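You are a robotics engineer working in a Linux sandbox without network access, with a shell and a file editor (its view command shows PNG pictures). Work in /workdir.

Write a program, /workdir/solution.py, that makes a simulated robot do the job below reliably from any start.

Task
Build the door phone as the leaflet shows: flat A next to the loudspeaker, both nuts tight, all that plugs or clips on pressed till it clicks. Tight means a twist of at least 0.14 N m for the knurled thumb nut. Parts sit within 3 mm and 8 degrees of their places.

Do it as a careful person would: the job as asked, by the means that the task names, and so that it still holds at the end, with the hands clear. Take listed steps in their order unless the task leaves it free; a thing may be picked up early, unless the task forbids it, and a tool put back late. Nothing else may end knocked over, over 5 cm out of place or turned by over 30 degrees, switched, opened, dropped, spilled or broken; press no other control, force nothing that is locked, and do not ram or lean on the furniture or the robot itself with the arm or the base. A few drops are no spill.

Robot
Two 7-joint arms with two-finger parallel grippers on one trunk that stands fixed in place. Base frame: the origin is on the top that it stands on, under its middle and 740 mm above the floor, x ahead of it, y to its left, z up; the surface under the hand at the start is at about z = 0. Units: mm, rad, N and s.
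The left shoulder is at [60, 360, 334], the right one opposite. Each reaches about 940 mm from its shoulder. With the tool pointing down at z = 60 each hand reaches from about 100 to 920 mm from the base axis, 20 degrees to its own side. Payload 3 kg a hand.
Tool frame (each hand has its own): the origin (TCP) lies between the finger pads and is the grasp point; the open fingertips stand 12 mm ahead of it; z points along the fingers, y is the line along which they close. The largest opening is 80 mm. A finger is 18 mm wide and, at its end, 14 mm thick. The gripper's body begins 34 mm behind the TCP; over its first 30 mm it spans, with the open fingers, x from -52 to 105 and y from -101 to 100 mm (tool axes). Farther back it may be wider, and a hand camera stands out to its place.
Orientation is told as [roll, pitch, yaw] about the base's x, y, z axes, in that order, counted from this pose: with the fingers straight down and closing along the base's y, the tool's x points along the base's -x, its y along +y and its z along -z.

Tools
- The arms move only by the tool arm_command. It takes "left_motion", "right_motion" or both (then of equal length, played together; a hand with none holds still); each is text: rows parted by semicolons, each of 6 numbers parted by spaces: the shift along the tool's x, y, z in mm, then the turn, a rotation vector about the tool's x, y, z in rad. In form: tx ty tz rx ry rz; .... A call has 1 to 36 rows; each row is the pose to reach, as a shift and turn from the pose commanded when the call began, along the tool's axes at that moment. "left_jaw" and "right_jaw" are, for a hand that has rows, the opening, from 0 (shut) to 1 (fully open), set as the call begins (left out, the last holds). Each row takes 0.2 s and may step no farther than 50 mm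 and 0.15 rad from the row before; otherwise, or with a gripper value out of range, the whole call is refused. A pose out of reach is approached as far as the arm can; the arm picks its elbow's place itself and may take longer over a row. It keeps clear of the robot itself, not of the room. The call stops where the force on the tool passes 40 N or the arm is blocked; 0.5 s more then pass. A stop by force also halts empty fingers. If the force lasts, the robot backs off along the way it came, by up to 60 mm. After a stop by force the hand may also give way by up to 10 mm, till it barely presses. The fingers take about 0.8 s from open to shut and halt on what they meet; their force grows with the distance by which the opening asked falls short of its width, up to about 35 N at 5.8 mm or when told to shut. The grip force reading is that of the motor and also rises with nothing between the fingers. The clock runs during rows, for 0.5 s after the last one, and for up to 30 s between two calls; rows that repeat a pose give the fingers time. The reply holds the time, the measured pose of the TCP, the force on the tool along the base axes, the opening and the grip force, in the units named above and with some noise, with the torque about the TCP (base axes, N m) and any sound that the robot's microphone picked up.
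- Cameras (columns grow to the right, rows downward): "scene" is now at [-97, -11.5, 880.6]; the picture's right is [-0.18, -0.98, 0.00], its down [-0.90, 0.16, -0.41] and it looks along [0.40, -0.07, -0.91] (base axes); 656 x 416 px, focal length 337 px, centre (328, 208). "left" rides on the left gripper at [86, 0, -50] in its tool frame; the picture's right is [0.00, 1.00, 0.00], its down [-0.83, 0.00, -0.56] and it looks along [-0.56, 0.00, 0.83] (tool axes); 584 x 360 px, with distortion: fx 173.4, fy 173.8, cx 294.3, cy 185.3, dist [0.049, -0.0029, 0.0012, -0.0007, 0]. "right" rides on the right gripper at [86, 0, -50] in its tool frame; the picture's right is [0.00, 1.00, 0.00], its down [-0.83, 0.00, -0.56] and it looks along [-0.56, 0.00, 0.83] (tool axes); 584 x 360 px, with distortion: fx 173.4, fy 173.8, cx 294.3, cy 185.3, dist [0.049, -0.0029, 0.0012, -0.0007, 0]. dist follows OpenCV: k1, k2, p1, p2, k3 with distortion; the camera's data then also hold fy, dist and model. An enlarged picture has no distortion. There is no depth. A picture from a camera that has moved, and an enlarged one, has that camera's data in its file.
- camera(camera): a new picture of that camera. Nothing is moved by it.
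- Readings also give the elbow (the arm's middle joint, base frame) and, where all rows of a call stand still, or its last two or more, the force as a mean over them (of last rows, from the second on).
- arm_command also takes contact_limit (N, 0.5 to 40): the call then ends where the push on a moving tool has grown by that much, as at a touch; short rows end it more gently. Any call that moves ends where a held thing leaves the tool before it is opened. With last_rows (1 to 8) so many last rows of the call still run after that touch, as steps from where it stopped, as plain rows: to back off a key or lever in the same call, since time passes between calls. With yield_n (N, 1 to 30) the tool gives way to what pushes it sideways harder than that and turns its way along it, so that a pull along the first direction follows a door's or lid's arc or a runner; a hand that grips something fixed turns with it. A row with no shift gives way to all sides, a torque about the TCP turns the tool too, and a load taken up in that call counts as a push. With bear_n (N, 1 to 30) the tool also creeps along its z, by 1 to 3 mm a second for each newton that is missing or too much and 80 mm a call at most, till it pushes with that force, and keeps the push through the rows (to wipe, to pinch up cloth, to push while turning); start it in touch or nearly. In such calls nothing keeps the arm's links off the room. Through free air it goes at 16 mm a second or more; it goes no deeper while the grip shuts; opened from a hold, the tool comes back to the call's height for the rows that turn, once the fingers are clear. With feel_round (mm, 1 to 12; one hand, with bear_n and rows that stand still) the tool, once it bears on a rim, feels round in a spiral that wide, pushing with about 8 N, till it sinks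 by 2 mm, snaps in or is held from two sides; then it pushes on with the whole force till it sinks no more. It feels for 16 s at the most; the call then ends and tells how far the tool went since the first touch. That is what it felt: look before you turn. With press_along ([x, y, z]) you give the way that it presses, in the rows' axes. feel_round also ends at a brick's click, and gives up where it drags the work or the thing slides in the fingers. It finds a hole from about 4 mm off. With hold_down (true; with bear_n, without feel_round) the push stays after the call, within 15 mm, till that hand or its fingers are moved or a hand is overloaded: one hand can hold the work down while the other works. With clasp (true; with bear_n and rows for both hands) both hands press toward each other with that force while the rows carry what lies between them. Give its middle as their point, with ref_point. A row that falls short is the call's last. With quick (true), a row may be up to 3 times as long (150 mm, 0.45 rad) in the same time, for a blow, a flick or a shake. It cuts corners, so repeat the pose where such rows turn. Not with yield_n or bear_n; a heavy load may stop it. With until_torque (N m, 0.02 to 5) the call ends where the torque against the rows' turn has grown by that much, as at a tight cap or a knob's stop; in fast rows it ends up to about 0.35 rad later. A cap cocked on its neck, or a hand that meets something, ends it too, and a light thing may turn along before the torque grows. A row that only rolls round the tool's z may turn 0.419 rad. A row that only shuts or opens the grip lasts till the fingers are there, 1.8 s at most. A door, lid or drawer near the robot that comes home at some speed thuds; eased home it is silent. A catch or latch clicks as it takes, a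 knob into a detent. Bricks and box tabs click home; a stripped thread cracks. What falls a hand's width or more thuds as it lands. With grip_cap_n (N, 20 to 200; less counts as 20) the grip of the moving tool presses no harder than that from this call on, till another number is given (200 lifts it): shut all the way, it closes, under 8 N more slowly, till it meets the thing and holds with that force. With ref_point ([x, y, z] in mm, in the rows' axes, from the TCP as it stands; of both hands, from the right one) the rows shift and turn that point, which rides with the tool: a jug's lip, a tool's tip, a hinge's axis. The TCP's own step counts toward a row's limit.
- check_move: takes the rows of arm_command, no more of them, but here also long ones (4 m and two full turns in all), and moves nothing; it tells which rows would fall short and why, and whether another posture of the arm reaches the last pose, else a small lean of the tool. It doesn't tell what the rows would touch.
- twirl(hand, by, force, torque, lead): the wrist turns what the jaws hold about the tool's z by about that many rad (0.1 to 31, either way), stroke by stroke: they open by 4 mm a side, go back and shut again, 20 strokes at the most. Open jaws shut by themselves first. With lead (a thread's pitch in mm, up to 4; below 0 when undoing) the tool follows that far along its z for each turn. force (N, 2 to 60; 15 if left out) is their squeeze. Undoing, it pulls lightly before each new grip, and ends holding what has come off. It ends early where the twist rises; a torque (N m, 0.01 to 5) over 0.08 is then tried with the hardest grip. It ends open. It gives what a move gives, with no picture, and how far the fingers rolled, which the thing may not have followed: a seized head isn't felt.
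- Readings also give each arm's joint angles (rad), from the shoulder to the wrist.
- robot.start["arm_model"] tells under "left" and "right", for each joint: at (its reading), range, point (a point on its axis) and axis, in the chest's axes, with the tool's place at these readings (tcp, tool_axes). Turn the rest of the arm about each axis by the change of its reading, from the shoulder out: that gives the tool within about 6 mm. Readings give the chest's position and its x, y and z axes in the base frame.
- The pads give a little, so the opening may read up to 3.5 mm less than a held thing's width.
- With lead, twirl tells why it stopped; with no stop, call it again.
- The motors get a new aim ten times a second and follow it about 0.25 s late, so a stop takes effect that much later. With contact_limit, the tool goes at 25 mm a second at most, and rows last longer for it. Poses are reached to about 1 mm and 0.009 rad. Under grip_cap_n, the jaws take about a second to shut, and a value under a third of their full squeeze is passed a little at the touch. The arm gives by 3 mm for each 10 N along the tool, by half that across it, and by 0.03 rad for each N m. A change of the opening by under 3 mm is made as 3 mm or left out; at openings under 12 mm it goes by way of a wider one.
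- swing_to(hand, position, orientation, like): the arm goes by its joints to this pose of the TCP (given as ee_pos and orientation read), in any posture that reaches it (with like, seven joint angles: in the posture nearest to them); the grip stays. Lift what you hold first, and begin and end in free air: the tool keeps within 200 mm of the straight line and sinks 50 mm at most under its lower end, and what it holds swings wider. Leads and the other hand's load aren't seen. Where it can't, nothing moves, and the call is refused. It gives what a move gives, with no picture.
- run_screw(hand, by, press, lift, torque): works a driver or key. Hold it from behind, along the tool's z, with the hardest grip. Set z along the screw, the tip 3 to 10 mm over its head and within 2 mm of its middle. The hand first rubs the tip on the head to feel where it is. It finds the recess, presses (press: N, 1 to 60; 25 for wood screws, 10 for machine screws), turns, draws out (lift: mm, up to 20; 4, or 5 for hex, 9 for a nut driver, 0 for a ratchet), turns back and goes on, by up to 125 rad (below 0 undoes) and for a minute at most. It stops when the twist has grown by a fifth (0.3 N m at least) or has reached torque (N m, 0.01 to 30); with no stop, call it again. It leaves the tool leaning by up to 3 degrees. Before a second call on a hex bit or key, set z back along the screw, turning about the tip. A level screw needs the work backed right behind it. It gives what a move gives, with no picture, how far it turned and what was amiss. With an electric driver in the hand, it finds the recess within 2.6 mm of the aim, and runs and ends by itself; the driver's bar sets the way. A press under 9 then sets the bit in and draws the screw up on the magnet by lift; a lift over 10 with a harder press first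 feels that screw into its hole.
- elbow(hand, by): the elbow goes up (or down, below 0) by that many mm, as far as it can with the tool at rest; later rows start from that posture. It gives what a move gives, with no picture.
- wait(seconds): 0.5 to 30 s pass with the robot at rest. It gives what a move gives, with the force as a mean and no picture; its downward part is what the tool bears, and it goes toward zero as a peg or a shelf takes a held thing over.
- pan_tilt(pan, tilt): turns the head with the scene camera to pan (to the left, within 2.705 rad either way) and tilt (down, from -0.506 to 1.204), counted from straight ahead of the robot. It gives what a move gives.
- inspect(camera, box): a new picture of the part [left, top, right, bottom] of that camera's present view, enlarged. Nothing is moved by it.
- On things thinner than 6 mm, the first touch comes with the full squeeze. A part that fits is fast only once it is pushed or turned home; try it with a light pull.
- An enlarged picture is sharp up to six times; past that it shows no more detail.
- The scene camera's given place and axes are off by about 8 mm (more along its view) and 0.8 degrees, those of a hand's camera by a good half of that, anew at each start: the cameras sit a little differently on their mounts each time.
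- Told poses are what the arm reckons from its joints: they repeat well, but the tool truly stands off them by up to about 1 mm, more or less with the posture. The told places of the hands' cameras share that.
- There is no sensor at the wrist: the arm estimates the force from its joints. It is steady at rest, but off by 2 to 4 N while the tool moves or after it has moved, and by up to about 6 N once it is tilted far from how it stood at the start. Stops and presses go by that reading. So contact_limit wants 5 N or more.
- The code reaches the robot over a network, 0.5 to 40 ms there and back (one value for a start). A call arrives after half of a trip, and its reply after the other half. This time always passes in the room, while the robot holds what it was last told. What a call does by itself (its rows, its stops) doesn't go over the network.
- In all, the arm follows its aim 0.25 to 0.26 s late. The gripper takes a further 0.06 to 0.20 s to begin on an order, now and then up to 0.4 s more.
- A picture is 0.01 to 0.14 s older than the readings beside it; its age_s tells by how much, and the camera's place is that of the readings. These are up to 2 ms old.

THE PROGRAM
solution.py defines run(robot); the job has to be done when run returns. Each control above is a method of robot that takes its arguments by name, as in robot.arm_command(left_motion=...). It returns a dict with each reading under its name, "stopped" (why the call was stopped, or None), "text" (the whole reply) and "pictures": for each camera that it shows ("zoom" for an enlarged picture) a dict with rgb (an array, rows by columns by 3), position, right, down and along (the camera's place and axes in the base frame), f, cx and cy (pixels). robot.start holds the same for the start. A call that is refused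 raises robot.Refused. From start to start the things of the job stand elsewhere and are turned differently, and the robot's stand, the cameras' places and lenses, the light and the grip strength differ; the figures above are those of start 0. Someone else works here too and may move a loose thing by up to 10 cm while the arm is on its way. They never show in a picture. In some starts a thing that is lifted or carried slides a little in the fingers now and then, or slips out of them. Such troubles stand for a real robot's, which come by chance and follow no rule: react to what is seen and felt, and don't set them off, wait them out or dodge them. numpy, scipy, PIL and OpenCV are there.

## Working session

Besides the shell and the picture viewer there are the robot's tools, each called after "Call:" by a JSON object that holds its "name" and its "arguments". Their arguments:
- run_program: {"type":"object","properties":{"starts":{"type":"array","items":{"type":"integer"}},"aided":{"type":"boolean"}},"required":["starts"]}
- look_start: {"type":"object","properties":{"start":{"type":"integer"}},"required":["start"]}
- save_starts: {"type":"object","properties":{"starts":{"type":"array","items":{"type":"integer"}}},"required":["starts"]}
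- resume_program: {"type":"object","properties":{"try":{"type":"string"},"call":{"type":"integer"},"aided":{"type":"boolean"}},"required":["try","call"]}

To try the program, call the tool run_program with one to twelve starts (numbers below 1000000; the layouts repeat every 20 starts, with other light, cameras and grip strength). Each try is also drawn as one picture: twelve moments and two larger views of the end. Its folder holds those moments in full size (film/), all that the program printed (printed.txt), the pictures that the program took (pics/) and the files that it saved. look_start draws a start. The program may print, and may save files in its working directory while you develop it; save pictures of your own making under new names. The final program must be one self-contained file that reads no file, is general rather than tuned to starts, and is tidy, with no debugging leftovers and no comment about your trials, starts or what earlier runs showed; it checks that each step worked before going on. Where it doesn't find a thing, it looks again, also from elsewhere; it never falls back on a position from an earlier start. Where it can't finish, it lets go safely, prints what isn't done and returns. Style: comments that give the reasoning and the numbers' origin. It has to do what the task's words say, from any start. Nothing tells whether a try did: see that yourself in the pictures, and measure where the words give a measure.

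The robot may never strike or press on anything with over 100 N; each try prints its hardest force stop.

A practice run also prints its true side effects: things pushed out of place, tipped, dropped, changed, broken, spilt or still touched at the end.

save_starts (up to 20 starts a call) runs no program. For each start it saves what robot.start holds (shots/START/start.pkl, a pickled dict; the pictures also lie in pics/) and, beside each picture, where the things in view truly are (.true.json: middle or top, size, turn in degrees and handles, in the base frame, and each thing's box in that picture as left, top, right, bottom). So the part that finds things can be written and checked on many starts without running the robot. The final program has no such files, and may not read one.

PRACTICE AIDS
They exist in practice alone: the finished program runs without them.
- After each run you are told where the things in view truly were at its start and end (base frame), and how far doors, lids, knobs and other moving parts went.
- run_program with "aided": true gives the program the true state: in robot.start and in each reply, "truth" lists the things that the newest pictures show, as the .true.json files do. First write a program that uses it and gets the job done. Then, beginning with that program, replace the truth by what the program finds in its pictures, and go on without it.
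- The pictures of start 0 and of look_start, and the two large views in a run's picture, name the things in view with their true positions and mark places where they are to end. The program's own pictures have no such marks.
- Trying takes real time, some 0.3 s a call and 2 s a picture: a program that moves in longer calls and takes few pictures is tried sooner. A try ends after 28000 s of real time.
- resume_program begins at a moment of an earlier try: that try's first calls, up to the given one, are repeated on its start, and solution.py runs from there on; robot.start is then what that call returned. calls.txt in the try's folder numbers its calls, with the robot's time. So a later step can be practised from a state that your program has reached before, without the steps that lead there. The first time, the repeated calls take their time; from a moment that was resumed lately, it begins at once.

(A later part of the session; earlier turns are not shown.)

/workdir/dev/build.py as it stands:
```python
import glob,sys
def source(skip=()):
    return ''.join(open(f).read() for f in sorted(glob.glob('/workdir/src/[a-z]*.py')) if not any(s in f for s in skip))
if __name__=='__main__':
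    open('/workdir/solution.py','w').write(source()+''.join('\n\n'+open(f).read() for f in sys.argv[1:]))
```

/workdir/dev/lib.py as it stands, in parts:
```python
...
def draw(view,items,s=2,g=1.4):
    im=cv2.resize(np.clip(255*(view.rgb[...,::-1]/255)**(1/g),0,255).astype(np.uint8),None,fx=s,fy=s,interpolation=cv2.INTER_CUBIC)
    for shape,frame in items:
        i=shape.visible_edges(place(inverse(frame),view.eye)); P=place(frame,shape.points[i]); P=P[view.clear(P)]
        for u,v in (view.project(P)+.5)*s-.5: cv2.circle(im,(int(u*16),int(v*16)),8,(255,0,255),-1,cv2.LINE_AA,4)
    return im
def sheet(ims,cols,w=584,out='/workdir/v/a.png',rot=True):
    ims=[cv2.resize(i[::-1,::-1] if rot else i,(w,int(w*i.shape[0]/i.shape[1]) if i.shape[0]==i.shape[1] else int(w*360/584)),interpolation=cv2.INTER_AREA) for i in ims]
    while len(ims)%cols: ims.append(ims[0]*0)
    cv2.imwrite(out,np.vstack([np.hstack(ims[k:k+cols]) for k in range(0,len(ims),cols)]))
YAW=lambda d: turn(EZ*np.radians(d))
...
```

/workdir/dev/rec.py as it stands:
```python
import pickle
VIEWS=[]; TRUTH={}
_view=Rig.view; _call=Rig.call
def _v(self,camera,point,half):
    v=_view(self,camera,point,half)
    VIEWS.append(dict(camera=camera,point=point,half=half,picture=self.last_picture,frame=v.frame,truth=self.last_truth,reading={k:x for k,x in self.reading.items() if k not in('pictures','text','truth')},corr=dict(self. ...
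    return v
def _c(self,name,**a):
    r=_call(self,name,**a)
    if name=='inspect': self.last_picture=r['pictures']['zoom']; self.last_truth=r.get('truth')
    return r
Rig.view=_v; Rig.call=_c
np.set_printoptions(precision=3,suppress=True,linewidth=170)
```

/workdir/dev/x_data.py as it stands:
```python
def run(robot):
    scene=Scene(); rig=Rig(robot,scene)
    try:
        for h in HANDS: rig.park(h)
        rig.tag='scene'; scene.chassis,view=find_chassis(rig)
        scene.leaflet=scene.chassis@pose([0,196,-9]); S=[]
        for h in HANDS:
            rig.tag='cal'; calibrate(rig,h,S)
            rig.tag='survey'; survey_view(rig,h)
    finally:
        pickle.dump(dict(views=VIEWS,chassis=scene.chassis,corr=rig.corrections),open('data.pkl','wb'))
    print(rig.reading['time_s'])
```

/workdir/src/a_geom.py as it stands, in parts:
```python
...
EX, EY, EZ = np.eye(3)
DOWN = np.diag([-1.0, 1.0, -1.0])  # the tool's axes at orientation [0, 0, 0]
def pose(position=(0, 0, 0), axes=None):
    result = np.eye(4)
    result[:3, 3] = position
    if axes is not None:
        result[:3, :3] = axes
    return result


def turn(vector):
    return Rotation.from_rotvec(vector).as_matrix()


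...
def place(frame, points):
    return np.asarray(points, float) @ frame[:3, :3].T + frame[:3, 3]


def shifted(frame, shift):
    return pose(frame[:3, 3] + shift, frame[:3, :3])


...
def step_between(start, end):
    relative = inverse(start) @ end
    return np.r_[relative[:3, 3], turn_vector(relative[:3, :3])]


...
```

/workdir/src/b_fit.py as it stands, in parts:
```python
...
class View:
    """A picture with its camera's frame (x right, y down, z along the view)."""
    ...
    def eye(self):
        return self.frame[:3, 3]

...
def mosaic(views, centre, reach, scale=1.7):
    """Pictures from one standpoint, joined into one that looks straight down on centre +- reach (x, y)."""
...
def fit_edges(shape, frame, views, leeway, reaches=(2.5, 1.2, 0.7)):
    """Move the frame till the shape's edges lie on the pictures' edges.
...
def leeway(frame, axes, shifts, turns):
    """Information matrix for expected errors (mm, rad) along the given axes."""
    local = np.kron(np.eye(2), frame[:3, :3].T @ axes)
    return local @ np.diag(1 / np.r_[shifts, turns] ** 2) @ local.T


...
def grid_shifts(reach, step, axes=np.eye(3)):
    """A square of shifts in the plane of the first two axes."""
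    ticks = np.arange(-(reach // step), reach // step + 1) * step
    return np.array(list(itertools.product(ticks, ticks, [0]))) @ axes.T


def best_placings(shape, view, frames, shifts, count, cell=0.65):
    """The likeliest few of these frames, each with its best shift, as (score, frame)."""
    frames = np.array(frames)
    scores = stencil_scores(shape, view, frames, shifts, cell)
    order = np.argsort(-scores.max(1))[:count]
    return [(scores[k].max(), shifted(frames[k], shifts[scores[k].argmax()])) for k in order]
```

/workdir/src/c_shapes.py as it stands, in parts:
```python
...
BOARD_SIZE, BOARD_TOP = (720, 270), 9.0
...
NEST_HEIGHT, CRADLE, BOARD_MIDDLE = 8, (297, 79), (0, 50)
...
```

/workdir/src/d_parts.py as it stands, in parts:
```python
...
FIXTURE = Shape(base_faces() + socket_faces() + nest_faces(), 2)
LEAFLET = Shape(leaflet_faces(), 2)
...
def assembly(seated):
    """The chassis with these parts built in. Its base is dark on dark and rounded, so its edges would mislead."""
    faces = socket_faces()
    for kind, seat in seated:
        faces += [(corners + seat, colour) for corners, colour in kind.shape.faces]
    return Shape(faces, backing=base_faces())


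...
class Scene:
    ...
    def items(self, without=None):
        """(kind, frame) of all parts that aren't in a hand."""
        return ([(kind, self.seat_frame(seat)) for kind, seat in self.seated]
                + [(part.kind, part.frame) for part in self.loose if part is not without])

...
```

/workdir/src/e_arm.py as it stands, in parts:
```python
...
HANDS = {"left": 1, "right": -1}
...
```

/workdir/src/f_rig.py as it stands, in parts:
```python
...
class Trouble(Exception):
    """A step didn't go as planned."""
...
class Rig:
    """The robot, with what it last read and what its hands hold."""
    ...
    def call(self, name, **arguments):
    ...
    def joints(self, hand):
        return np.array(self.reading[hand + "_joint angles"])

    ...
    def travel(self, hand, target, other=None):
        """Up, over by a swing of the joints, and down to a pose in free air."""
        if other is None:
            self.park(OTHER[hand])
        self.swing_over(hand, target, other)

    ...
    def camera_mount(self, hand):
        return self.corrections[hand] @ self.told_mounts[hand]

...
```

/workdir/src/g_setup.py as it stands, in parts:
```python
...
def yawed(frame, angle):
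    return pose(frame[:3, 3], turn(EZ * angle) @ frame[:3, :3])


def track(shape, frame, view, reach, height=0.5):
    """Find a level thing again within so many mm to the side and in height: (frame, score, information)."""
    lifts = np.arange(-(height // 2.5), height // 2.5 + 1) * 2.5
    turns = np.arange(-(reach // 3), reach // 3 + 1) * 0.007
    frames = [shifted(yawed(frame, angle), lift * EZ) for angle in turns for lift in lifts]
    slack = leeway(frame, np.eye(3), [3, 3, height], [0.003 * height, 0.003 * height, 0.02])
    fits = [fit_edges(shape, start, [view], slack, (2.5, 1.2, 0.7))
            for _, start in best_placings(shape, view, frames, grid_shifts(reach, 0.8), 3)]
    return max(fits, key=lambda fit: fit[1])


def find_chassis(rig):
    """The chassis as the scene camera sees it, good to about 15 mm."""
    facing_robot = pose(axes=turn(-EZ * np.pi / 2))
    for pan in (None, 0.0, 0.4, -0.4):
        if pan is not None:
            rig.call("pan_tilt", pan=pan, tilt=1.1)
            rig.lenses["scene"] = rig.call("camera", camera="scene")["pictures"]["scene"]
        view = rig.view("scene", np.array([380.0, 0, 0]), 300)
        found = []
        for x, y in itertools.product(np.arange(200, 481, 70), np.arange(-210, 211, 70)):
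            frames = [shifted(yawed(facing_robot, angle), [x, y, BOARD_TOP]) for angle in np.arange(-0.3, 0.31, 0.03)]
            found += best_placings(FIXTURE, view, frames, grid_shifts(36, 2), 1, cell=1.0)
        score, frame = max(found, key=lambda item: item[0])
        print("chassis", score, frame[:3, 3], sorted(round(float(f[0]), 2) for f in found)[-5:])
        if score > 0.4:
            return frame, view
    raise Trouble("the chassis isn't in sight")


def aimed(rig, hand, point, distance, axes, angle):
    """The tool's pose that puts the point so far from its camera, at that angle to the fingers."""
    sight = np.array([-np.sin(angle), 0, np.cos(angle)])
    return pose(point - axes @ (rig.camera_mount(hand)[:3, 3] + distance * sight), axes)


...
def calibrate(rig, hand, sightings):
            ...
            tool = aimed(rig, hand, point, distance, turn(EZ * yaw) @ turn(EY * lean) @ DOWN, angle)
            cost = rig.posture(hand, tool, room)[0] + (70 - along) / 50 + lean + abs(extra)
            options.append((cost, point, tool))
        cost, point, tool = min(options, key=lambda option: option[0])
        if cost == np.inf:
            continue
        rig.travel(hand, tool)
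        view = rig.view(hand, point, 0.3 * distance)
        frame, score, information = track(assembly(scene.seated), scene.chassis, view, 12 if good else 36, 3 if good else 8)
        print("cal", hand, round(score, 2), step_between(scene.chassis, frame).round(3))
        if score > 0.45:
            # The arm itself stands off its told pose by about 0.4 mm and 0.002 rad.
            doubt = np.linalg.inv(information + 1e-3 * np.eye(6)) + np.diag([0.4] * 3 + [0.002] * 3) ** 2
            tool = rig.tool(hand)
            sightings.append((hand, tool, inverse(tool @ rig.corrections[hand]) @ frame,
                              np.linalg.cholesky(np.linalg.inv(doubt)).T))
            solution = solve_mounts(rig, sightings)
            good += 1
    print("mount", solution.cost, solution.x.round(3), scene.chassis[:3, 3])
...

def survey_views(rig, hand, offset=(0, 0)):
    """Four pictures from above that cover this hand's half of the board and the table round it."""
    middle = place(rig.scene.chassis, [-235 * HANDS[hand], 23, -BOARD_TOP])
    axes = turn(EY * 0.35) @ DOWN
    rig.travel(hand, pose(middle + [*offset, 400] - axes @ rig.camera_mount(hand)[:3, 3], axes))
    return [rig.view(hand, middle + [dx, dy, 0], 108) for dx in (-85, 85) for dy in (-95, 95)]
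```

View /workdir/v/a.png

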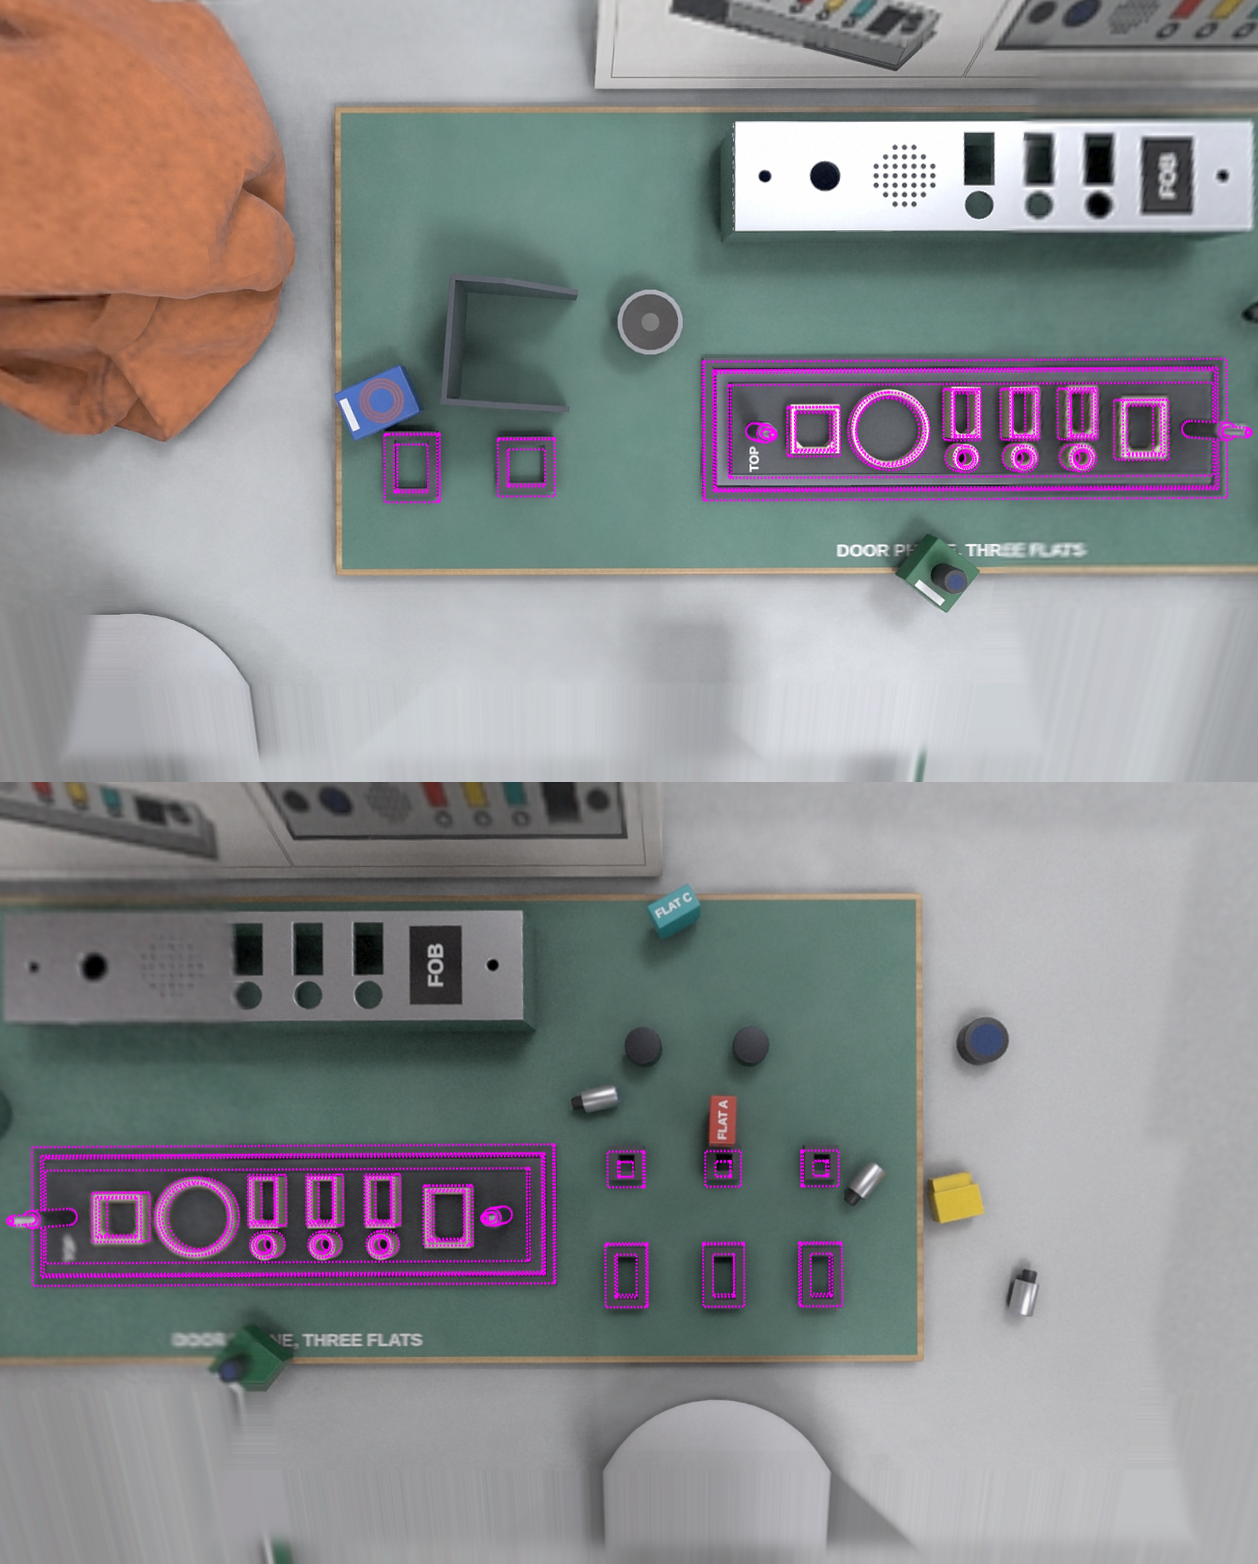

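```bash
cd /workdir && python3 - <<'E'
p='/workdir/src/g_setup.py'; s=open(p).read()
a=s.index('def find_chassis'); b=s.index('def aimed')
s=s[:a]+'''def spot(shape, view, guess, reach):
    """The best (score, frame) for a big level thing within reach (x, y) of a guess and turned by up to 17 degrees."""
    found = []
    for x, y in itertools.product(*(np.arange(-extent, extent + 1, 70) for extent in reach)):
        frames = [shifted(yawed(guess, angle), [x, y, 0]) for angle in np.arange(-0.3, 0.31, 0.03)]
        found += best_placings(shape, view, frames, grid_shifts(36, 2), 1, cell=1.0)
    print("spot", sorted(round(float(f[0]), 2) for f in found)[-5:])
    return max(found, key=lambda item: item[0])


def find_bench(rig):
    """The chassis and the leaflet behind it as the scene camera sees them, good to about 15 mm."""
    scene, ahead = rig.scene, pose([340, 0, BOARD_TOP], turn(-EZ * np.pi / 2))
    for pan in (None, 0.0, 0.4, -0.4):
        if pan is not None:
            rig.call("pan_tilt", pan=pan, tilt=1.1)
            rig.lenses["scene"] = rig.call("camera", camera="scene")["pictures"]["scene"]
        score, chassis = spot(FIXTURE, rig.view("scene", ahead[:3, 3] + 40 * EX, 300), ahead, (140, 210))
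        if score > 0.4:
            scene.chassis, behind = chassis, chassis @ pose([0, BOARD_MIDDLE[1] + BOARD_SIZE[1] / 2, -BOARD_TOP])
            view = rig.view("scene", place(behind, [0, 50, 90]), 230)
            score, scene.leaflet = spot(LEAFLET, view, behind, (0, 140))
            if score > 0.3:
                return
    raise Trouble("the chassis or the leaflet isn't in sight")


'''+s[b:]
a=s.index('def survey_views')
s=s[:a]+'''def survey_view(rig, hand, offset=(0, 0)):
    """One picture from above of this hand's half of the board, the table round it and the whole chassis."""
    middle = place(rig.scene.chassis, [-190 * HANDS[hand], 30, -BOARD_TOP]) + [*offset, 0]
    axes = turn(EY * 0.35) @ DOWN
    rig.travel(hand, pose(middle + [0, 45 * HANDS[hand], 400] - axes @ rig.camera_mount(hand)[:3, 3], axes))
    tiles = [rig.view(hand, middle + [dx, dy, 0], 112) for dx in (-100, 100) for dy in (-230, 0, 230)]
    return mosaic(tiles, middle, (215, 390))
'''
open(p,'w').write(s)
p='/workdir/dev/x_data.py'; s=open(p).read()
s=s.replace("""rig.tag='scene'; scene.chassis,view=find_chassis(rig)
        scene.leaflet=scene.chassis@pose([0,196,-9]); S=[]""","""rig.tag='scene'; find_bench(rig); S=[]; print('leaflet',step_between(scene.chassis,scene.leaflet))""").replace("chassis=scene.chassis,","chassis=scene.chassis,leaflet=scene.leaflet,")
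open(p,'w').write(s)
E
python3 - <<'E'
import pickle,sys
sys.path.insert(0,'/workdir/dev')
from lib import *
ims=[]
for s in (0,16):
    D=pickle.load(open(f'/workdir/runs/022_start{s}/data.pkl','rb')); v=D['views'][1]; V=View(v['picture'],v['frame'])
    behind=D['chassis']@pose([0,185,-9]); t=time.time(); sc,F=spot(LEAFLET,V,behind,(0,140)); print(time.time()-t,sc,step_between(D['chassis'],F))
    ims.append(draw(V,[(LEAFLET,F)],1))
    v=[v for v in D['views'] if v['tag']=='leaflet'][0]; V=View(v['picture'],v['frame'])
    F2,sc,_=track(LEAFLET,F,V,18); print(sc,step_between(D['chassis'],F2)); ims.append(draw(V,[(LEAFLET,F2)],1)[::-1,::-1])
sheet(ims,2,600,rot=False)
E
```

```text
spot [0.32, 0.38, 0.39, 0.4, 0.57]
0.2256784439086914 0.56578475 [ -5.99 191.01  -8.99  -0.     0.    -0.  ]
0.7255720820138396 [  0.39 194.55  -8.51   0.    -0.    -0.  ]
spot [0.32, 0.34, 0.39, 0.4, 0.54]
0.15046334266662598 0.53671813 [  8.05 194.96  -9.    -0.     0.    -0.  ]
0.7628857746040976 [  0.86 195.53  -8.65   0.    -0.    -0.01]
```

View /workdir/v/a.png

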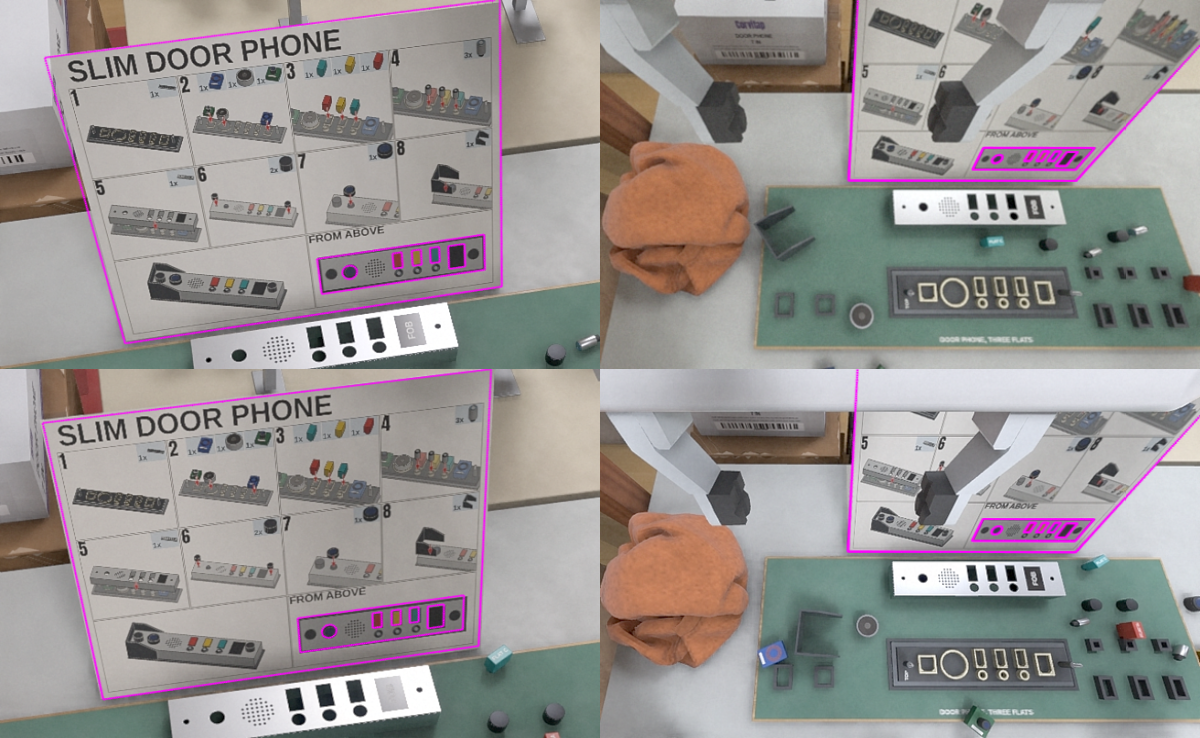

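```bash
cd /workdir && python3 dev/build.py dev/rec.py dev/x_data.py && python3 -c "import ast;ast.parse(open('solution.py').read())"
```

```text
(no output)
```

Call:
{"name": "run_program", "arguments": {"starts": [21,23,28,30,32,37], "aided": true}}

```text
start 21: the program ran to its end; ended at 76 s after 75 calls; force stops 0; side effects: none; picture: runs/023_start21/film.png
truly, at the start (base frame, mm): round loudspeaker middle [320.0, 270.0, 17.0], turned -90.0 degrees; red name plate middle [336.0, -202.0, 22.0], turned -28.0 degrees; yellow name plate middle [427.0, -336.0, 13.0], turned 26.0 degrees; teal name plate middle [455.0, -83.0, 22.0], turned 127.0 degrees; door phone cover middle [475.0, 80.0, 24.0], turned -90.0 degrees; camera module middle [222.0, 193.0, 15.0], turned 39.0 degrees; fob reader middle [213.0, 269.0, 10.0], turned 74.0 degrees; steel bell push middle [324.0, -128.0, 15.0], turned -73.0 degrees; steel bell push middle [361.0, -328.0, 7.0], turned 142.0 degrees; steel bell push middle [381.0, -242.0, 16.0], turned -71.0 degrees; knurled thumb nut middle [414.0, -4.0, 17.0], turned -54.0 degrees; knurled thumb nut middle [435.0, -180.0, 17.0], turned -90.0 degrees; lens bezel middle [334.0, -279.0, 15.0], turned -150.0 degrees; rain hood middle [524.0, 363.0, 33.0], turned -89.0 degrees; door phone leaflet middle [633.0, 80.0, 133.0], turned -90.0 degrees; green job board middle [390.0, 80.0, 9.0], turned -90.0 degrees
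truly, at the end (base frame, mm): round loudspeaker middle [320.0, 270.0, 17.0], turned -90.0 degrees; red name plate middle [336.0, -202.0, 22.0], turned -28.0 degrees; yellow name plate middle [427.0, -336.0, 13.0], turned 26.0 degrees; teal name plate middle [455.0, -83.0, 22.0], turned 127.0 degrees; door phone cover middle [475.0, 80.0, 24.0], turned -90.0 degrees; camera module middle [222.0, 193.0, 15.0], turned 39.0 degrees; fob reader middle [213.0, 269.0, 10.0], turned 74.0 degrees; steel bell push middle [324.0, -128.0, 15.0], turned -73.0 degrees; steel bell push middle [361.0, -328.0, 7.0], turned 142.0 degrees; steel bell push middle [381.0, -242.0, 16.0], turned -71.0 degrees; knurled thumb nut middle [414.0, -4.0, 17.0], turned -54.0 degrees; knurled thumb nut middle [435.0, -180.0, 17.0], turned -90.0 degrees; lens bezel middle [334.0, -279.0, 15.0], turned -150.0 degrees; rain hood middle [524.0, 363.0, 33.0], turned -89.0 degrees; door phone leaflet middle [633.0, 80.0, 133.0], turned -90.0 degrees; green job board middle [390.0, 80.0, 9.0], turned -90.0 degrees
spot [0.28, 0.29, 0.32, 0.33, 0.54]
spot [0.26, 0.31, 0.31, 0.33, 0.41]
leaflet [ -2. 193.  -9.   0.   0.  -0.]
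cal left 0.81 [-4.444 11.677  6.111  0.    -0.005 -0.001]
cal left 0.9 [-2.585  1.055 -1.158 -0.003  0.     0.   ]
cal left 0.9 [-0.538 -0.052  1.045 -0.001 -0.001 -0.001]
cal left 0.87 [-0.699 -0.302  0.13   0.001 -0.003  0.001]
cal left 0.92 [-0.355 -0.717 -0.164  0.001 -0.003 -0.001]
mount 6.950808949932427 [ 1.525 -1.872  5.602  0.001  0.004 -0.     0.     0.    -0.    -0.    -0.    -0.    -0.146 -0.125 -0.001 -0.    -0.     0.001] [339.297  79.719   8.999]
cal right 0.83 [ 1.453  1.931 -0.956  0.002 -0.002 -0.004]
cal right 0.88 [-0.525  1.684 -0.225 -0.001 -0.003 -0.   ]
cal right 0.91 [ 1.335  0.489  0.075 -0.004 -0.002  0.   ]
cal right 0.89 [ 0.999  0.71  -0.3    0.001 -0.003 -0.001]
cal right 0.9 [ 0.484  0.572  0.406  0.001 -0.001  0.   ]
mount 15.870035658881124 [ 1.746 -1.682  5.646  0.     0.004  0.     0.401  0.488 -1.258  0.002  0.004 -0.002  0.037  0.099  0.064 -0.    -0.001 -0.001] [339.891  79.496   9.064]
75.8

start 23: the program ran to its end; ended at 60 s after 55 calls; force stops 0; side effects: none; picture: runs/023_start23/film.png
truly, at the start (base frame, mm): round loudspeaker middle [362.0, 66.0, 17.0], turned -93.0 degrees; red name plate middle [301.0, -347.0, 22.0], turned -143.0 degrees; teal name plate middle [329.0, -240.0, 22.0], turned -129.0 degrees; door phone cover middle [425.0, -70.0, 24.0], turned -90.0 degrees; camera module middle [179.0, 161.0, 15.0], turned 9.0 degrees; fob reader middle [192.0, 107.0, 13.0], turned 169.0 degrees; steel bell push middle [367.0, -128.0, 15.0], turned 161.0 degrees; steel bell push middle [353.0, -346.0, 15.0], turned 165.0 degrees; steel bell push middle [316.0, -416.0, 15.0], turned 160.0 degrees; knurled thumb nut middle [435.0, -240.0, 17.0], turned 155.0 degrees; knurled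 thumb nut middle [392.0, -344.0, 17.0], turned -173.0 degrees; lens bezel middle [360.0, -478.0, 6.0], turned -89.0 degrees; rain hood middle [435.0, 206.0, 35.0], turned 79.0 degrees; door phone leaflet middle [583.0, -70.0, 133.0], turned -90.0 degrees; green job board middle [340.0, -70.0, 9.0], turned -90.0 degrees; door phone chassis middle [290.0, -70.0, 30.0], turned -90.0 degrees
truly, at the end (base frame, mm): round loudspeaker middle [362.0, 66.0, 17.0], turned -93.0 degrees; red name plate middle [301.0, -347.0, 22.0], turned -143.0 degrees; yellow name plate middle [251.0, -409.0, 22.0], turned -11.0 degrees; teal name plate middle [329.0, -240.0, 22.0], turned -129.0 degrees; door phone cover middle [425.0, -70.0, 24.0], turned -90.0 degrees; camera module middle [179.0, 161.0, 15.0], turned 9.0 degrees; fob reader middle [192.0, 107.0, 13.0], turned 169.0 degrees; steel bell push middle [367.0, -128.0, 15.0], turned 161.0 degrees; steel bell push middle [353.0, -346.0, 15.0], turned 165.0 degrees; steel bell push middle [316.0, -416.0, 15.0], turned 160.0 degrees; knurled thumb nut middle [435.0, -240.0, 17.0], turned 155.0 degrees; knurled thumb nut middle [392.0, -344.0, 17.0], turned -173.0 degrees; lens bezel middle [360.0, -478.0, 6.0], turned -89.0 degrees; rain hood middle [435.0, 206.0, 35.0], turned 79.0 degrees; door phone leaflet middle [583.0, -70.0, 133.0], turned -90.0 degrees; green job board middle [340.0, -70.0, 9.0], turned -90.0 degrees
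spot [0.36, 0.37, 0.38, 0.43, 0.55]
spot [0.29, 0.35, 0.39, 0.39, 0.56]
leaflet [ -2. 193.  -9.   0.   0.  -0.]
cal left 0.78 [-8.218  4.409  1.873  0.002 -0.008 -0.001]
cal left 0.91 [-1.96   3.146  0.016  0.     0.002  0.004]
cal left 0.88 [ 0.003  0.744  0.403 -0.    -0.001 -0.002]
cal left 0.87 [ 0.792  1.374 -0.073  0.003 -0.     0.   ]
cal left 0.89 [-0.181  0.382  0.223  0.    -0.002 -0.002]
mount 3.897273147716291 [ 1.642 -0.717  1.861  0.001  0.006  0.003  0.     0.    -0.     0.     0.     0.     0.002  0.126  0.017  0.    -0.    -0.002] [291.041 -70.067   9.017]
cal right 0.7 [ 4.567 -0.129 -3.268  0.     0.008  0.01 ]
cal right 0.9 [ 1.497 -1.786  0.003 -0.001  0.001  0.   ]
cal right 0.88 [-0.95  -0.334  0.458  0.001 -0.003  0.001]
cal right 0.81 [-1.378 -0.679 -0.652  0.002  0.003 -0.002]
cal right 0.87 [-0.85  -0.167 -0.086  0.    -0.     0.001]
mount 17.572916514266172 [ 1.541 -0.884  1.735  0.002  0.006  0.002  7.054 -0.752 -3.697 -0.003 -0.008  0.007 -0.098 -0.092 -0.022  0.     0.     0.001] [290.394 -69.821   8.978]
59.4

start 28: the program ran to its end; ended at 65 s after 63 calls; force stops 0; side effects: none; picture: runs/023_start28/film.png
truly, at the start (base frame, mm): round loudspeaker middle [320.0, 120.0, 17.0], turned -90.0 degrees; red name plate middle [354.0, -328.0, 22.0], turned 12.0 degrees; yellow name plate middle [310.0, -460.0, 7.0], turned 97.0 degrees; teal name plate middle [411.0, -189.0, 22.0], turned 47.0 degrees; door phone cover middle [475.0, -70.0, 24.0], turned -90.0 degrees; camera module middle [215.0, 194.0, 15.0], turned -145.0 degrees; fob reader middle [258.0, 121.0, 19.0], turned 20.0 degrees; steel bell push middle [423.0, -51.0, 16.0], turned -113.0 degrees; steel bell push middle [416.0, -383.0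, 16.0], turned 101.0 degrees; knurled thumb nut middle [390.0, -255.0, 17.0], turned -4.0 degrees; knurled thumb nut middle [413.0, -327.0, 17.0], turned 125.0 degrees; lens bezel middle [383.0, -490.0, 6.0], turned -19.0 degrees; rain hood middle [415.0, 166.0, 35.0], turned 77.0 degrees; door phone leaflet middle [637.0, 41.0, 133.0], turned -91.0 degrees; green job board middle [390.0, -70.0, 9.0], turned -90.0 degrees; door phone chassis middle [340.0, -70.0, 30.0], turned -90.0 degrees
truly, at the end (base frame, mm): round loudspeaker middle [320.0, 120.0, 17.0], turned -90.0 degrees; red name plate middle [354.0, -328.0, 22.0], turned 12.0 degrees; yellow name plate middle [310.0, -460.0, 7.0], turned 97.0 degrees; teal name plate middle [411.0, -189.0, 22.0], turned 47.0 degrees; door phone cover middle [475.0, -70.0, 24.0], turned -90.0 degrees; camera module middle [215.0, 194.0, 15.0], turned -145.0 degrees; fob reader middle [258.0, 121.0, 19.0], turned 20.0 degrees; steel bell push middle [423.0, -51.0, 16.0], turned -113.0 degrees; steel bell push middle [318.0, -486.0, 6.0], turned -99.0 degrees; steel bell push middle [416.0, -383.0, 16.0], turned 101.0 degrees; knurled thumb nut middle [390.0, -255.0, 17.0], turned -4.0 degrees; knurled thumb nut middle [413.0, -327.0, 17.0], turned 125.0 degrees; lens bezel middle [383.0, -490.0, 6.0], turned -19.0 degrees; rain hood middle [415.0, 166.0, 35.0], turned 77.0 degrees; green job board middle [390.0, -70.0, 9.0], turned -90.0 degrees; door phone chassis middle [340.0, -70.0, 30.0], turned -90.0 degrees
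spot [0.35, 0.37, 0.39, 0.44, 0.63]
spot [0.23, 0.26, 0.35, 0.44, 0.59]
leaflet [-118.  201.   -9.    0.    0.   -0.]
cal left 0.71 [ 3.709 -5.555  3.806 -0.004 -0.001  0.013]
cal left 0.88 [-5.165  1.522  0.017  0.002 -0.003  0.   ]
cal left 0.86 [ 0.285  0.964 -0.058 -0.001  0.002  0.001]
cal left 0.83 [-1.156 -1.718 -0.168  0.     0.    -0.   ]
cal left 0.88 [-0.43   0.035 -0.049 -0.001  0.002  0.   ]
mount 4.079402501642328 [ 5.405 -3.861  2.502 -0.004 -0.006  0.012  0.    -0.    -0.     0.     0.    -0.    -0.054  0.044  0.023  0.     0.    -0.   ] [339.556 -69.469   9.023]
cal right 0.74 [ 3.997  0.918  1.271  0.001 -0.007 -0.002]
cal right 0.91 [ 1.009  0.237  0.113 -0.     0.002  0.   ]
cal right 0.9 [-0.332 -0.544  0.213 -0.001  0.001  0.001]
cal right 0.82 [ 0.367 -0.066 -0.309  0.001  0.002  0.   ]
cal right 0.89 [ 0.112 -0.368  0.469  0.001  0.     0.001]
mount 7.389003976602306 [ 5.133 -3.886  2.445 -0.004 -0.005  0.011  1.119 -1.826  0.773 -0.001  0.008  0.     0.026 -0.048  0.059  0.     0.     0.001] [339.419 -69.66    9.059]
64.9

start 30: the program crashed; ended at 24 s after 27 calls; force stops 0; side effects: none; picture: runs/023_start30/film.png
truly, at the start (base frame, mm): round loudspeaker middle [383.0, 211.0, 17.0], turned -48.0 degrees; red name plate middle [355.0, -286.0, 22.0], turned 78.0 degrees; yellow name plate middle [278.0, -318.0, 22.0], turned -123.0 degrees; teal name plate middle [311.0, -136.0, 22.0], turned -175.0 degrees; door phone cover middle [475.0, 30.0, 24.0], turned -90.0 degrees; camera module middle [241.0, 101.0, 17.0], turned 10.0 degrees; fob reader middle [212.0, 203.0, 10.0], turned 0.0 degrees; steel bell push middle [396.0, 14.0, 15.0], turned -117.0 degrees; steel bell push middle [257.0, -368.0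, 7.0], turned 31.0 degrees; steel bell push middle [405.0, -380.0, 7.0], turned -72.0 degrees; knurled thumb nut middle [457.0, -147.0, 17.0], turned -10.0 degrees; knurled thumb nut middle [435.0, -230.0, 17.0], turned -90.0 degrees; lens bezel middle [422.0, -293.0, 15.0], turned 11.0 degrees; rain hood middle [487.0, 348.0, 35.0], turned 42.0 degrees; door phone leaflet middle [633.0, 30.0, 133.0], turned -90.0 degrees; green job board middle [390.0, 30.0, 9.0], turned -90.0 degrees
truly, at the end (base frame, mm): round loudspeaker middle [383.0, 211.0, 17.0], turned -48.0 degrees; red name plate middle [355.0, -286.0, 22.0], turned 78.0 degrees; yellow name plate middle [278.0, -318.0, 22.0], turned -123.0 degrees; teal name plate middle [311.0, -136.0, 22.0], turned -175.0 degrees; door phone cover middle [475.0, 30.0, 24.0], turned -90.0 degrees; camera module middle [241.0, 101.0, 17.0], turned 10.0 degrees; fob reader middle [212.0, 203.0, 10.0], turned 0.0 degrees; steel bell push middle [396.0, 14.0, 15.0], turned -117.0 degrees; steel bell push middle [257.0, -368.0, 7.0], turned 31.0 degrees; steel bell push middle [405.0, -380.0, 7.0], turned -72.0 degrees; knurled thumb nut middle [457.0, -147.0, 17.0], turned -10.0 degrees; knurled thumb nut middle [435.0, -230.0, 17.0], turned -90.0 degrees; lens bezel middle [422.0, -293.0, 15.0], turned 11.0 degrees; rain hood middle [487.0, 348.0, 35.0], turned 42.0 degrees; door phone leaflet middle [633.0, 30.0, 133.0], turned -90.0 degrees; door phone chassis middle [340.0, 30.0, 30.0], turned -90.0 degrees
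spot [0.31, 0.34, 0.38, 0.63, 0.64]
spot [0.32, 0.35, 0.37, 0.39, 0.46]
leaflet [  2.359 196.935  -9.      0.      0.     -0.   ]
cal left 0.82 [ 5.053 -1.69   4.47  -0.005  0.005 -0.034]
Traceback (most recent call last):
  File "solution.py", line 1454, in run
    rig.tag='cal'; calibrate(rig,h,S)
                   ~~~~~~~~~^^^^^^^^^
  File "solution.py", line 1276, in calibrate
    rig.travel(hand, tool)
    ~~~~~~~~~~^^^^^^^^^^^^
  File "solution.py", line 1112, in travel
    self.swing_over(hand, target, other)
    ~~~~~~~~~~~~~~~^^^^^^^^^^^^^^^^^^^^^
  File "solution.py", line 1137, in swing_over
    raise Trouble(f"the {hand} arm finds no way to {target[:3, 3].round()}")
<run_path>.Trouble: the left arm finds no way to [342. -61. 136.]

start 32: the program ran to its end; ended at 74 s after 75 calls; force stops 0; side effects: none; picture: runs/023_start32/film.png
truly, at the start (base frame, mm): round loudspeaker middle [375.0, 261.0, 17.0], turned -153.0 degrees; red name plate middle [406.0, -329.0, 13.0], turned -125.0 degrees; yellow name plate middle [398.0, -187.0, 22.0], turned 139.0 degrees; teal name plate middle [305.0, -110.0, 23.0], turned -90.0 degrees; door phone cover middle [475.0, 80.0, 24.0], turned -90.0 degrees; camera module middle [242.0, 201.0, 19.0], turned 52.0 degrees; fob reader middle [212.0, 296.0, 10.0], turned 180.0 degrees; steel bell push middle [415.0, 22.0, 15.0], turned 56.0 degrees; steel bell push middle [435.0, -234.0, 15.0], turned -145.0 degrees; knurled thumb nut middle [402.0, -116.0, 17.0], turned -8.0 degrees; knurled thumb nut middle [435.0, -180.0, 17.0], turned -90.0 degrees; lens bezel middle [428.0, -286.0, 12.0], turned -21.0 degrees; rain hood middle [465.0, 327.0, 35.0], turned -93.0 degrees; orange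 t-shirt middle [461.0, 569.0, 46.0], its own corners (two of the hem, then the upper outer ends) [[505.0, 668.0, 2.0], [485.0, 635.0, 1.0], [421.0, 665.0, 30.0], [436.0, 666.0, 4.0]], the middle of its top edge [439.0, 510.0, 78.0], 12% lying open; door phone leaflet middle [638.0, 61.0, 133.0], turned -90.0 degrees; green job board middle [390.0, 80.0, 9.0], turned -90.0 degrees
truly, at the end (base frame, mm): round loudspeaker middle [375.0, 261.0, 17.0], turned -153.0 degrees; red name plate middle [406.0, -329.0, 13.0], turned -125.0 degrees; yellow name plate middle [398.0, -187.0, 22.0], turned 139.0 degrees; teal name plate middle [305.0, -110.0, 23.0], turned -90.0 degrees; door phone cover middle [475.0, 80.0, 24.0], turned -90.0 degrees; camera module middle [242.0, 201.0, 19.0], turned 52.0 degrees; fob reader middle [212.0, 296.0, 10.0], turned 180.0 degrees; steel bell push middle [415.0, 22.0, 15.0], turned 56.0 degrees; steel bell push middle [435.0, -234.0, 15.0], turned -145.0 degrees; steel bell push middle [284.0, -60.0, 15.0], turned 124.0 degrees; knurled thumb nut middle [402.0, -116.0, 17.0], turned -8.0 degrees; knurled thumb nut middle [435.0, -180.0, 17.0], turned -90.0 degrees; lens bezel middle [428.0, -286.0, 12.0], turned -21.0 degrees; rain hood middle [465.0, 327.0, 35.0], turned -93.0 degrees; door phone leaflet middle [638.0, 61.0, 133.0], turned -90.0 degrees; green job board middle [390.0, 80.0, 9.0], turned -90.0 degrees
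spot [0.28, 0.29, 0.34, 0.37, 0.52]
spot [0.29, 0.33, 0.34, 0.38, 0.46]
leaflet [ 16. 201.  -9.   0.   0.  -0.]
cal left 0.69 [ -3.763 -11.234  -6.22    0.     -0.002  -0.014]
cal left 0.89 [-1.11   2.001 -1.009 -0.004 -0.007 -0.   ]
cal left 0.88 [-0.121 -1.502 -0.483 -0.005  0.001  0.001]
cal left 0.86 [-0.845  0.146 -0.385 -0.    -0.001 -0.   ]
cal left 0.89 [ 0.89   0.741  0.192  0.005 -0.004  0.   ]
mount 8.68841199181344 [ 0.994  1.671 -6.06  -0.005  0.001 -0.008 -0.     0.    -0.     0.     0.     0.     0.204  0.125 -0.054 -0.    -0.    -0.002] [339.315  78.934   8.946]
cal right 0.71 [-3.624 -1.47   1.811 -0.     0.002  0.005]
cal right 0.85 [-2.909  0.238  0.413 -0.001 -0.001  0.   ]
cal right 0.85 [-0.825  1.528  0.881 -0.003 -0.    -0.   ]
cal right 0.81 [-0.513  3.606  0.659  0.002 -0.004 -0.002]
cal right 0.86 [-0.373  1.374  0.744  0.001 -0.003  0.001]
mount 35.625787626046915 [ 1.336  1.879 -6.077 -0.005  0.002 -0.007 -1.502  0.459  3.129  0.001 -0.003  0.003 -0.205  0.247  0.012  0.    -0.    -0.001] [340.033  79.784   9.012]
73.9

start 37: the program crashed; ended at 35 s after 31 calls; force stops 0; side effects: none; picture: runs/023_start37/film.png
truly, at the start (base frame, mm): round loudspeaker middle [329.0, 285.0, 17.0], turned 100.0 degrees; red name plate middle [302.0, -255.0, 22.0], turned 58.0 degrees; yellow name plate middle [289.0, -189.0, 22.0], turned -40.0 degrees; teal name plate middle [372.0, -133.0, 22.0], turned 174.0 degrees; door phone cover middle [450.0, 80.0, 24.0], turned -91.0 degrees; camera module middle [221.0, 177.0, 15.0], turned -125.0 degrees; fob reader middle [238.0, 278.0, 13.0], turned -148.0 degrees; steel bell push middle [502.0, 4.0, 15.0], turned -122.0 degrees; steel bell push middle [366.0, -291.0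, 6.0], turned -89.0 degrees; steel bell push middle [400.0, -193.0, 15.0], turned 141.0 degrees; knurled thumb nut middle [446.0, -109.0, 17.0], turned -56.0 degrees; knurled thumb nut middle [435.0, -180.0, 17.0], turned -90.0 degrees; lens bezel middle [250.0, -342.0, 6.0], turned -11.0 degrees; rain hood middle [505.0, 353.0, 35.0], turned -78.0 degrees; door phone leaflet middle [633.0, 80.0, 133.0], turned -90.0 degrees; green job board middle [390.0, 80.0, 9.0], turned -90.0 degrees
truly, at the end (base frame, mm): round loudspeaker middle [329.0, 285.0, 17.0], turned 100.0 degrees; red name plate middle [302.0, -255.0, 22.0], turned 58.0 degrees; yellow name plate middle [289.0, -189.0, 22.0], turned -40.0 degrees; teal name plate middle [372.0, -133.0, 22.0], turned 174.0 degrees; door phone cover middle [450.0, 80.0, 24.0], turned -91.0 degrees; camera module middle [221.0, 177.0, 15.0], turned -125.0 degrees; fob reader middle [238.0, 278.0, 13.0], turned -148.0 degrees; steel bell push middle [502.0, 4.0, 15.0], turned -122.0 degrees; steel bell push middle [366.0, -291.0, 6.0], turned -89.0 degrees; steel bell push middle [400.0, -193.0, 15.0], turned 141.0 degrees; knurled thumb nut middle [446.0, -109.0, 17.0], turned -56.0 degrees; knurled thumb nut middle [435.0, -180.0, 17.0], turned -90.0 degrees; lens bezel middle [250.0, -342.0, 6.0], turned -11.0 degrees; rain hood middle [505.0, 353.0, 35.0], turned -78.0 degrees; door phone chassis middle [340.0, 80.0, 30.0], turned -90.0 degrees; green job board middle [390.0, 80.0, 9.0], turned -90.0 degrees
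spot [0.34, 0.38, 0.39, 0.41, 0.65]
spot [0.29, 0.35, 0.36, 0.36, 0.48]
leaflet [ -2. 187.  -9.   0.   0.  -0.]
cal left 0.33 [18.263 26.404 -5.237  0.032  0.008  0.044]
cal left 0.61 [ 7.314 17.541 -0.329 -0.017 -0.017  0.021]
cal left 0.39 [12.571  8.705  3.108  0.001  0.007 -0.005]
cal left 0.33 [-7.566 -6.715  3.424 -0.    -0.003 -0.005]
cal left 0.11 [ 2.954 -6.743  2.122 -0.     0.     0.036]
mount 3.2921956156243004 [ 0.278 -0.605  1.248 -0.009 -0.014 -0.008  0.     0.    -0.     0.    -0.     0.     4.587 19.514  0.008 -0.    -0.     0.019] [339.514  91.413   9.008]
Traceback (most recent call last):
  File "solution.py", line 1454, in run
    rig.tag='cal'; calibrate(rig,h,S)
                   ~~~~~~~~~^^^^^^^^^
  File "solution.py", line 1290, in calibrate
    raise Trouble(f"the {hand} camera couldn't be calibrated on the chassis")
<run_path>.Trouble: the left camera couldn't be calibrated on the chassis
```

```bash
cd /workdir && tail -n 20 runs/023_start30/calls.txt | cut -c1-260; cat > dev/d_cal.py <<'E'
from lib import *
D=pickle.load(open(sys.argv[1]+'/data.pkl','rb')); ims=[]
F0=pose([340,80,9],YAW(-90))
for v in D['views']:
    V=View(v['picture'],v['frame'])
    if v['tag']=='cal':
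        F,sc,_=track(assembly(()),F0,V,12,8); print(sc,step_between(F0,F)); ims.append(draw(V,[(assembly(()),F)],1))
    elif not ims:
        sc,F=spot(FIXTURE,V,pose([340,0,9],YAW(-90)),(140,210)); print(sc,step_between(F0,F)*[1,1,1,57,57,57]); ims.append(draw(V,[(FIXTURE,F)],1)[::-1,::-1])
sheet(ims,3,480)
E
python3 dev/d_cal.py runs/023_start37
```

```text
1 2.4 s swing_to
2 4.2 s swing_to
3 4.2 s inspect
4 5.9 s inspect
5 8.6 s swing_to
6 8.6 s inspect
7 10.7 s swing_to
8 11.5 s swing_to
9 12.6 s swing_to
10 13.4 s swing_to
11 15.6 s swing_to
12 17.1 s swing_to
13 18.5 s swing_to
14 19.8 s swing_to
15 21.9 s swing_to
16 23.8 s swing_to
spot [0.34, 0.38, 0.39, 0.41, 0.65]
0.64738774 [-16. -20.   0.   0.   0.  -0.]
0.7632688118094799 [ 1.99  9.53 -5.28 -0.    0.    0.01]
0.9205425777643983 [-11.11  -2.63  -2.57  -0.    -0.     0.01]
0.884074455994632 [ 4.68 11.42 -5.    0.   -0.01  0.01]
0.8643488656529675 [13.17 -7.02 -3.89 -0.01 -0.01  0.  ]
0.6111792969685172 [11.64 -4.6  -0.77 -0.01 -0.05  0.01]
```

View /workdir/v/a.png

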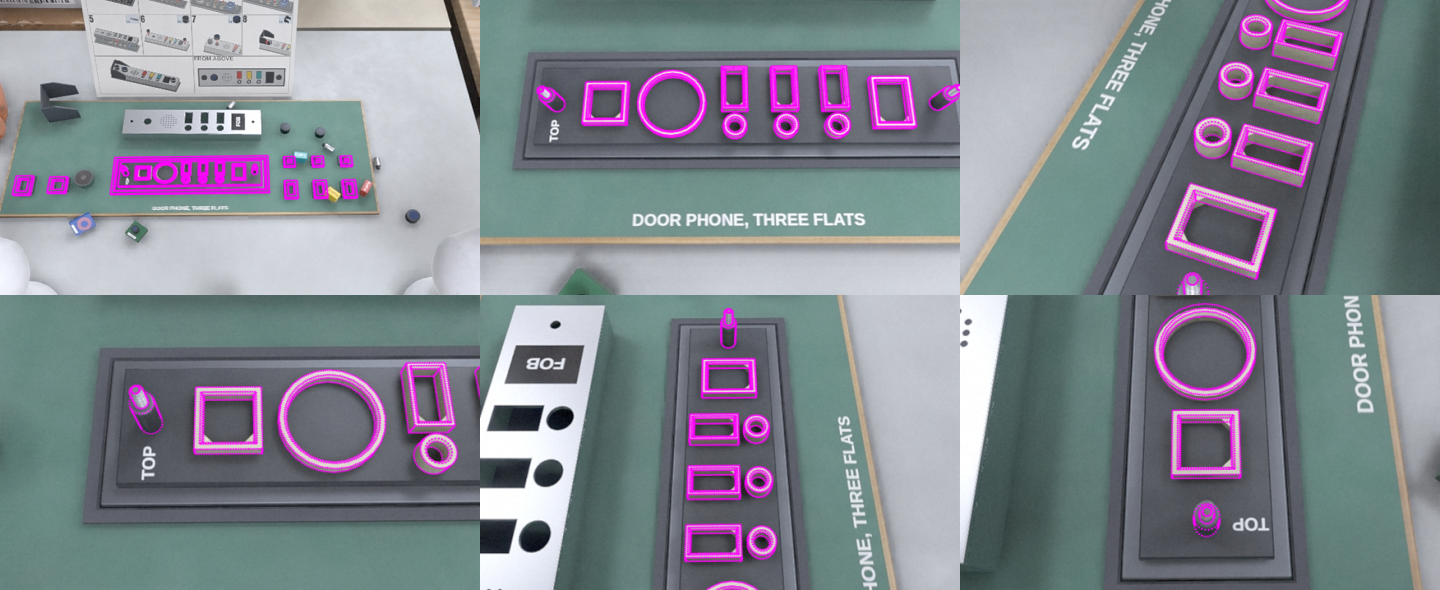

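```bash
cd /workdir && python3 - <<'E'
p='/workdir/src/g_setup.py'; s=open(p).read()
a=s.index('def track'); b=s.index('def spot')
s=s[:a]+'''def track(shape, frame, view, reach, height=0.5):
    """Find a level thing again within so many mm to the side and in height: (frame, score, information)."""
    cell = max(0.65, reach / 45)
    lifts = np.arange(-(height // 2.5), height // 2.5 + 1) * 2.5
    turns = np.arange(-(reach // (4 * cell)), reach // (4 * cell) + 1) * 0.011 * cell
    frames = [shifted(yawed(frame, angle), lift * EZ) for angle in turns for lift in lifts]
    slack = leeway(frame, np.eye(3), [3, 3, height], [0.003 * height, 0.003 * height, 0.02])
    fits = [fit_edges(shape, start, [view], slack, (2.5, 1.2, 0.7))
            for _, start in best_placings(shape, view, frames, grid_shifts(reach, 1.25 * cell), 3, cell)]
    return max(fits, key=lambda fit: fit[1])


'''+s[b:]
s=s.replace("12 if good else 36, 3 if good else 8)","*((24, 5) if good else (60, 8)))").replace("if score > 0.45:","if score > 0.55:")
open(p,'w').write(s)
E
cat > dev/rec.py <<'E'
import pickle
VIEWS=[]; TRUTH={}
_view=Rig.view; _call=Rig.call
def _v(self,camera,point,half):
    v=_view(self,camera,point,half)
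    VIEWS.append(dict(camera=camera,point=point,half=half,picture=self.last_picture,frame=v.frame,truth=self.last_truth,reading={k:x for k,x in self.reading.items() if k not in('pictures','text','truth')},corr=dict(self.corrections),tag=getattr(self,'tag','')))
    return v
def _c(self,name,**a):
    try: r=_call(self,name,**a)
    except Trouble as t:
        print('REFUSED',t,{k:np.round(x,2) if not isinstance(x,str) else x[:60] for k,x in a.items()},'from',self.joints(a.get('hand','left'))); raise
    if name=='inspect': self.last_picture=r['pictures']['zoom']; self.last_truth=r.get('truth')
    return r
Rig.view=_v; Rig.call=_c
np.set_printoptions(precision=3,suppress=True,linewidth=170)
E
python3 dev/build.py dev/rec.py dev/x_data.py
```

```text
(no output)
```

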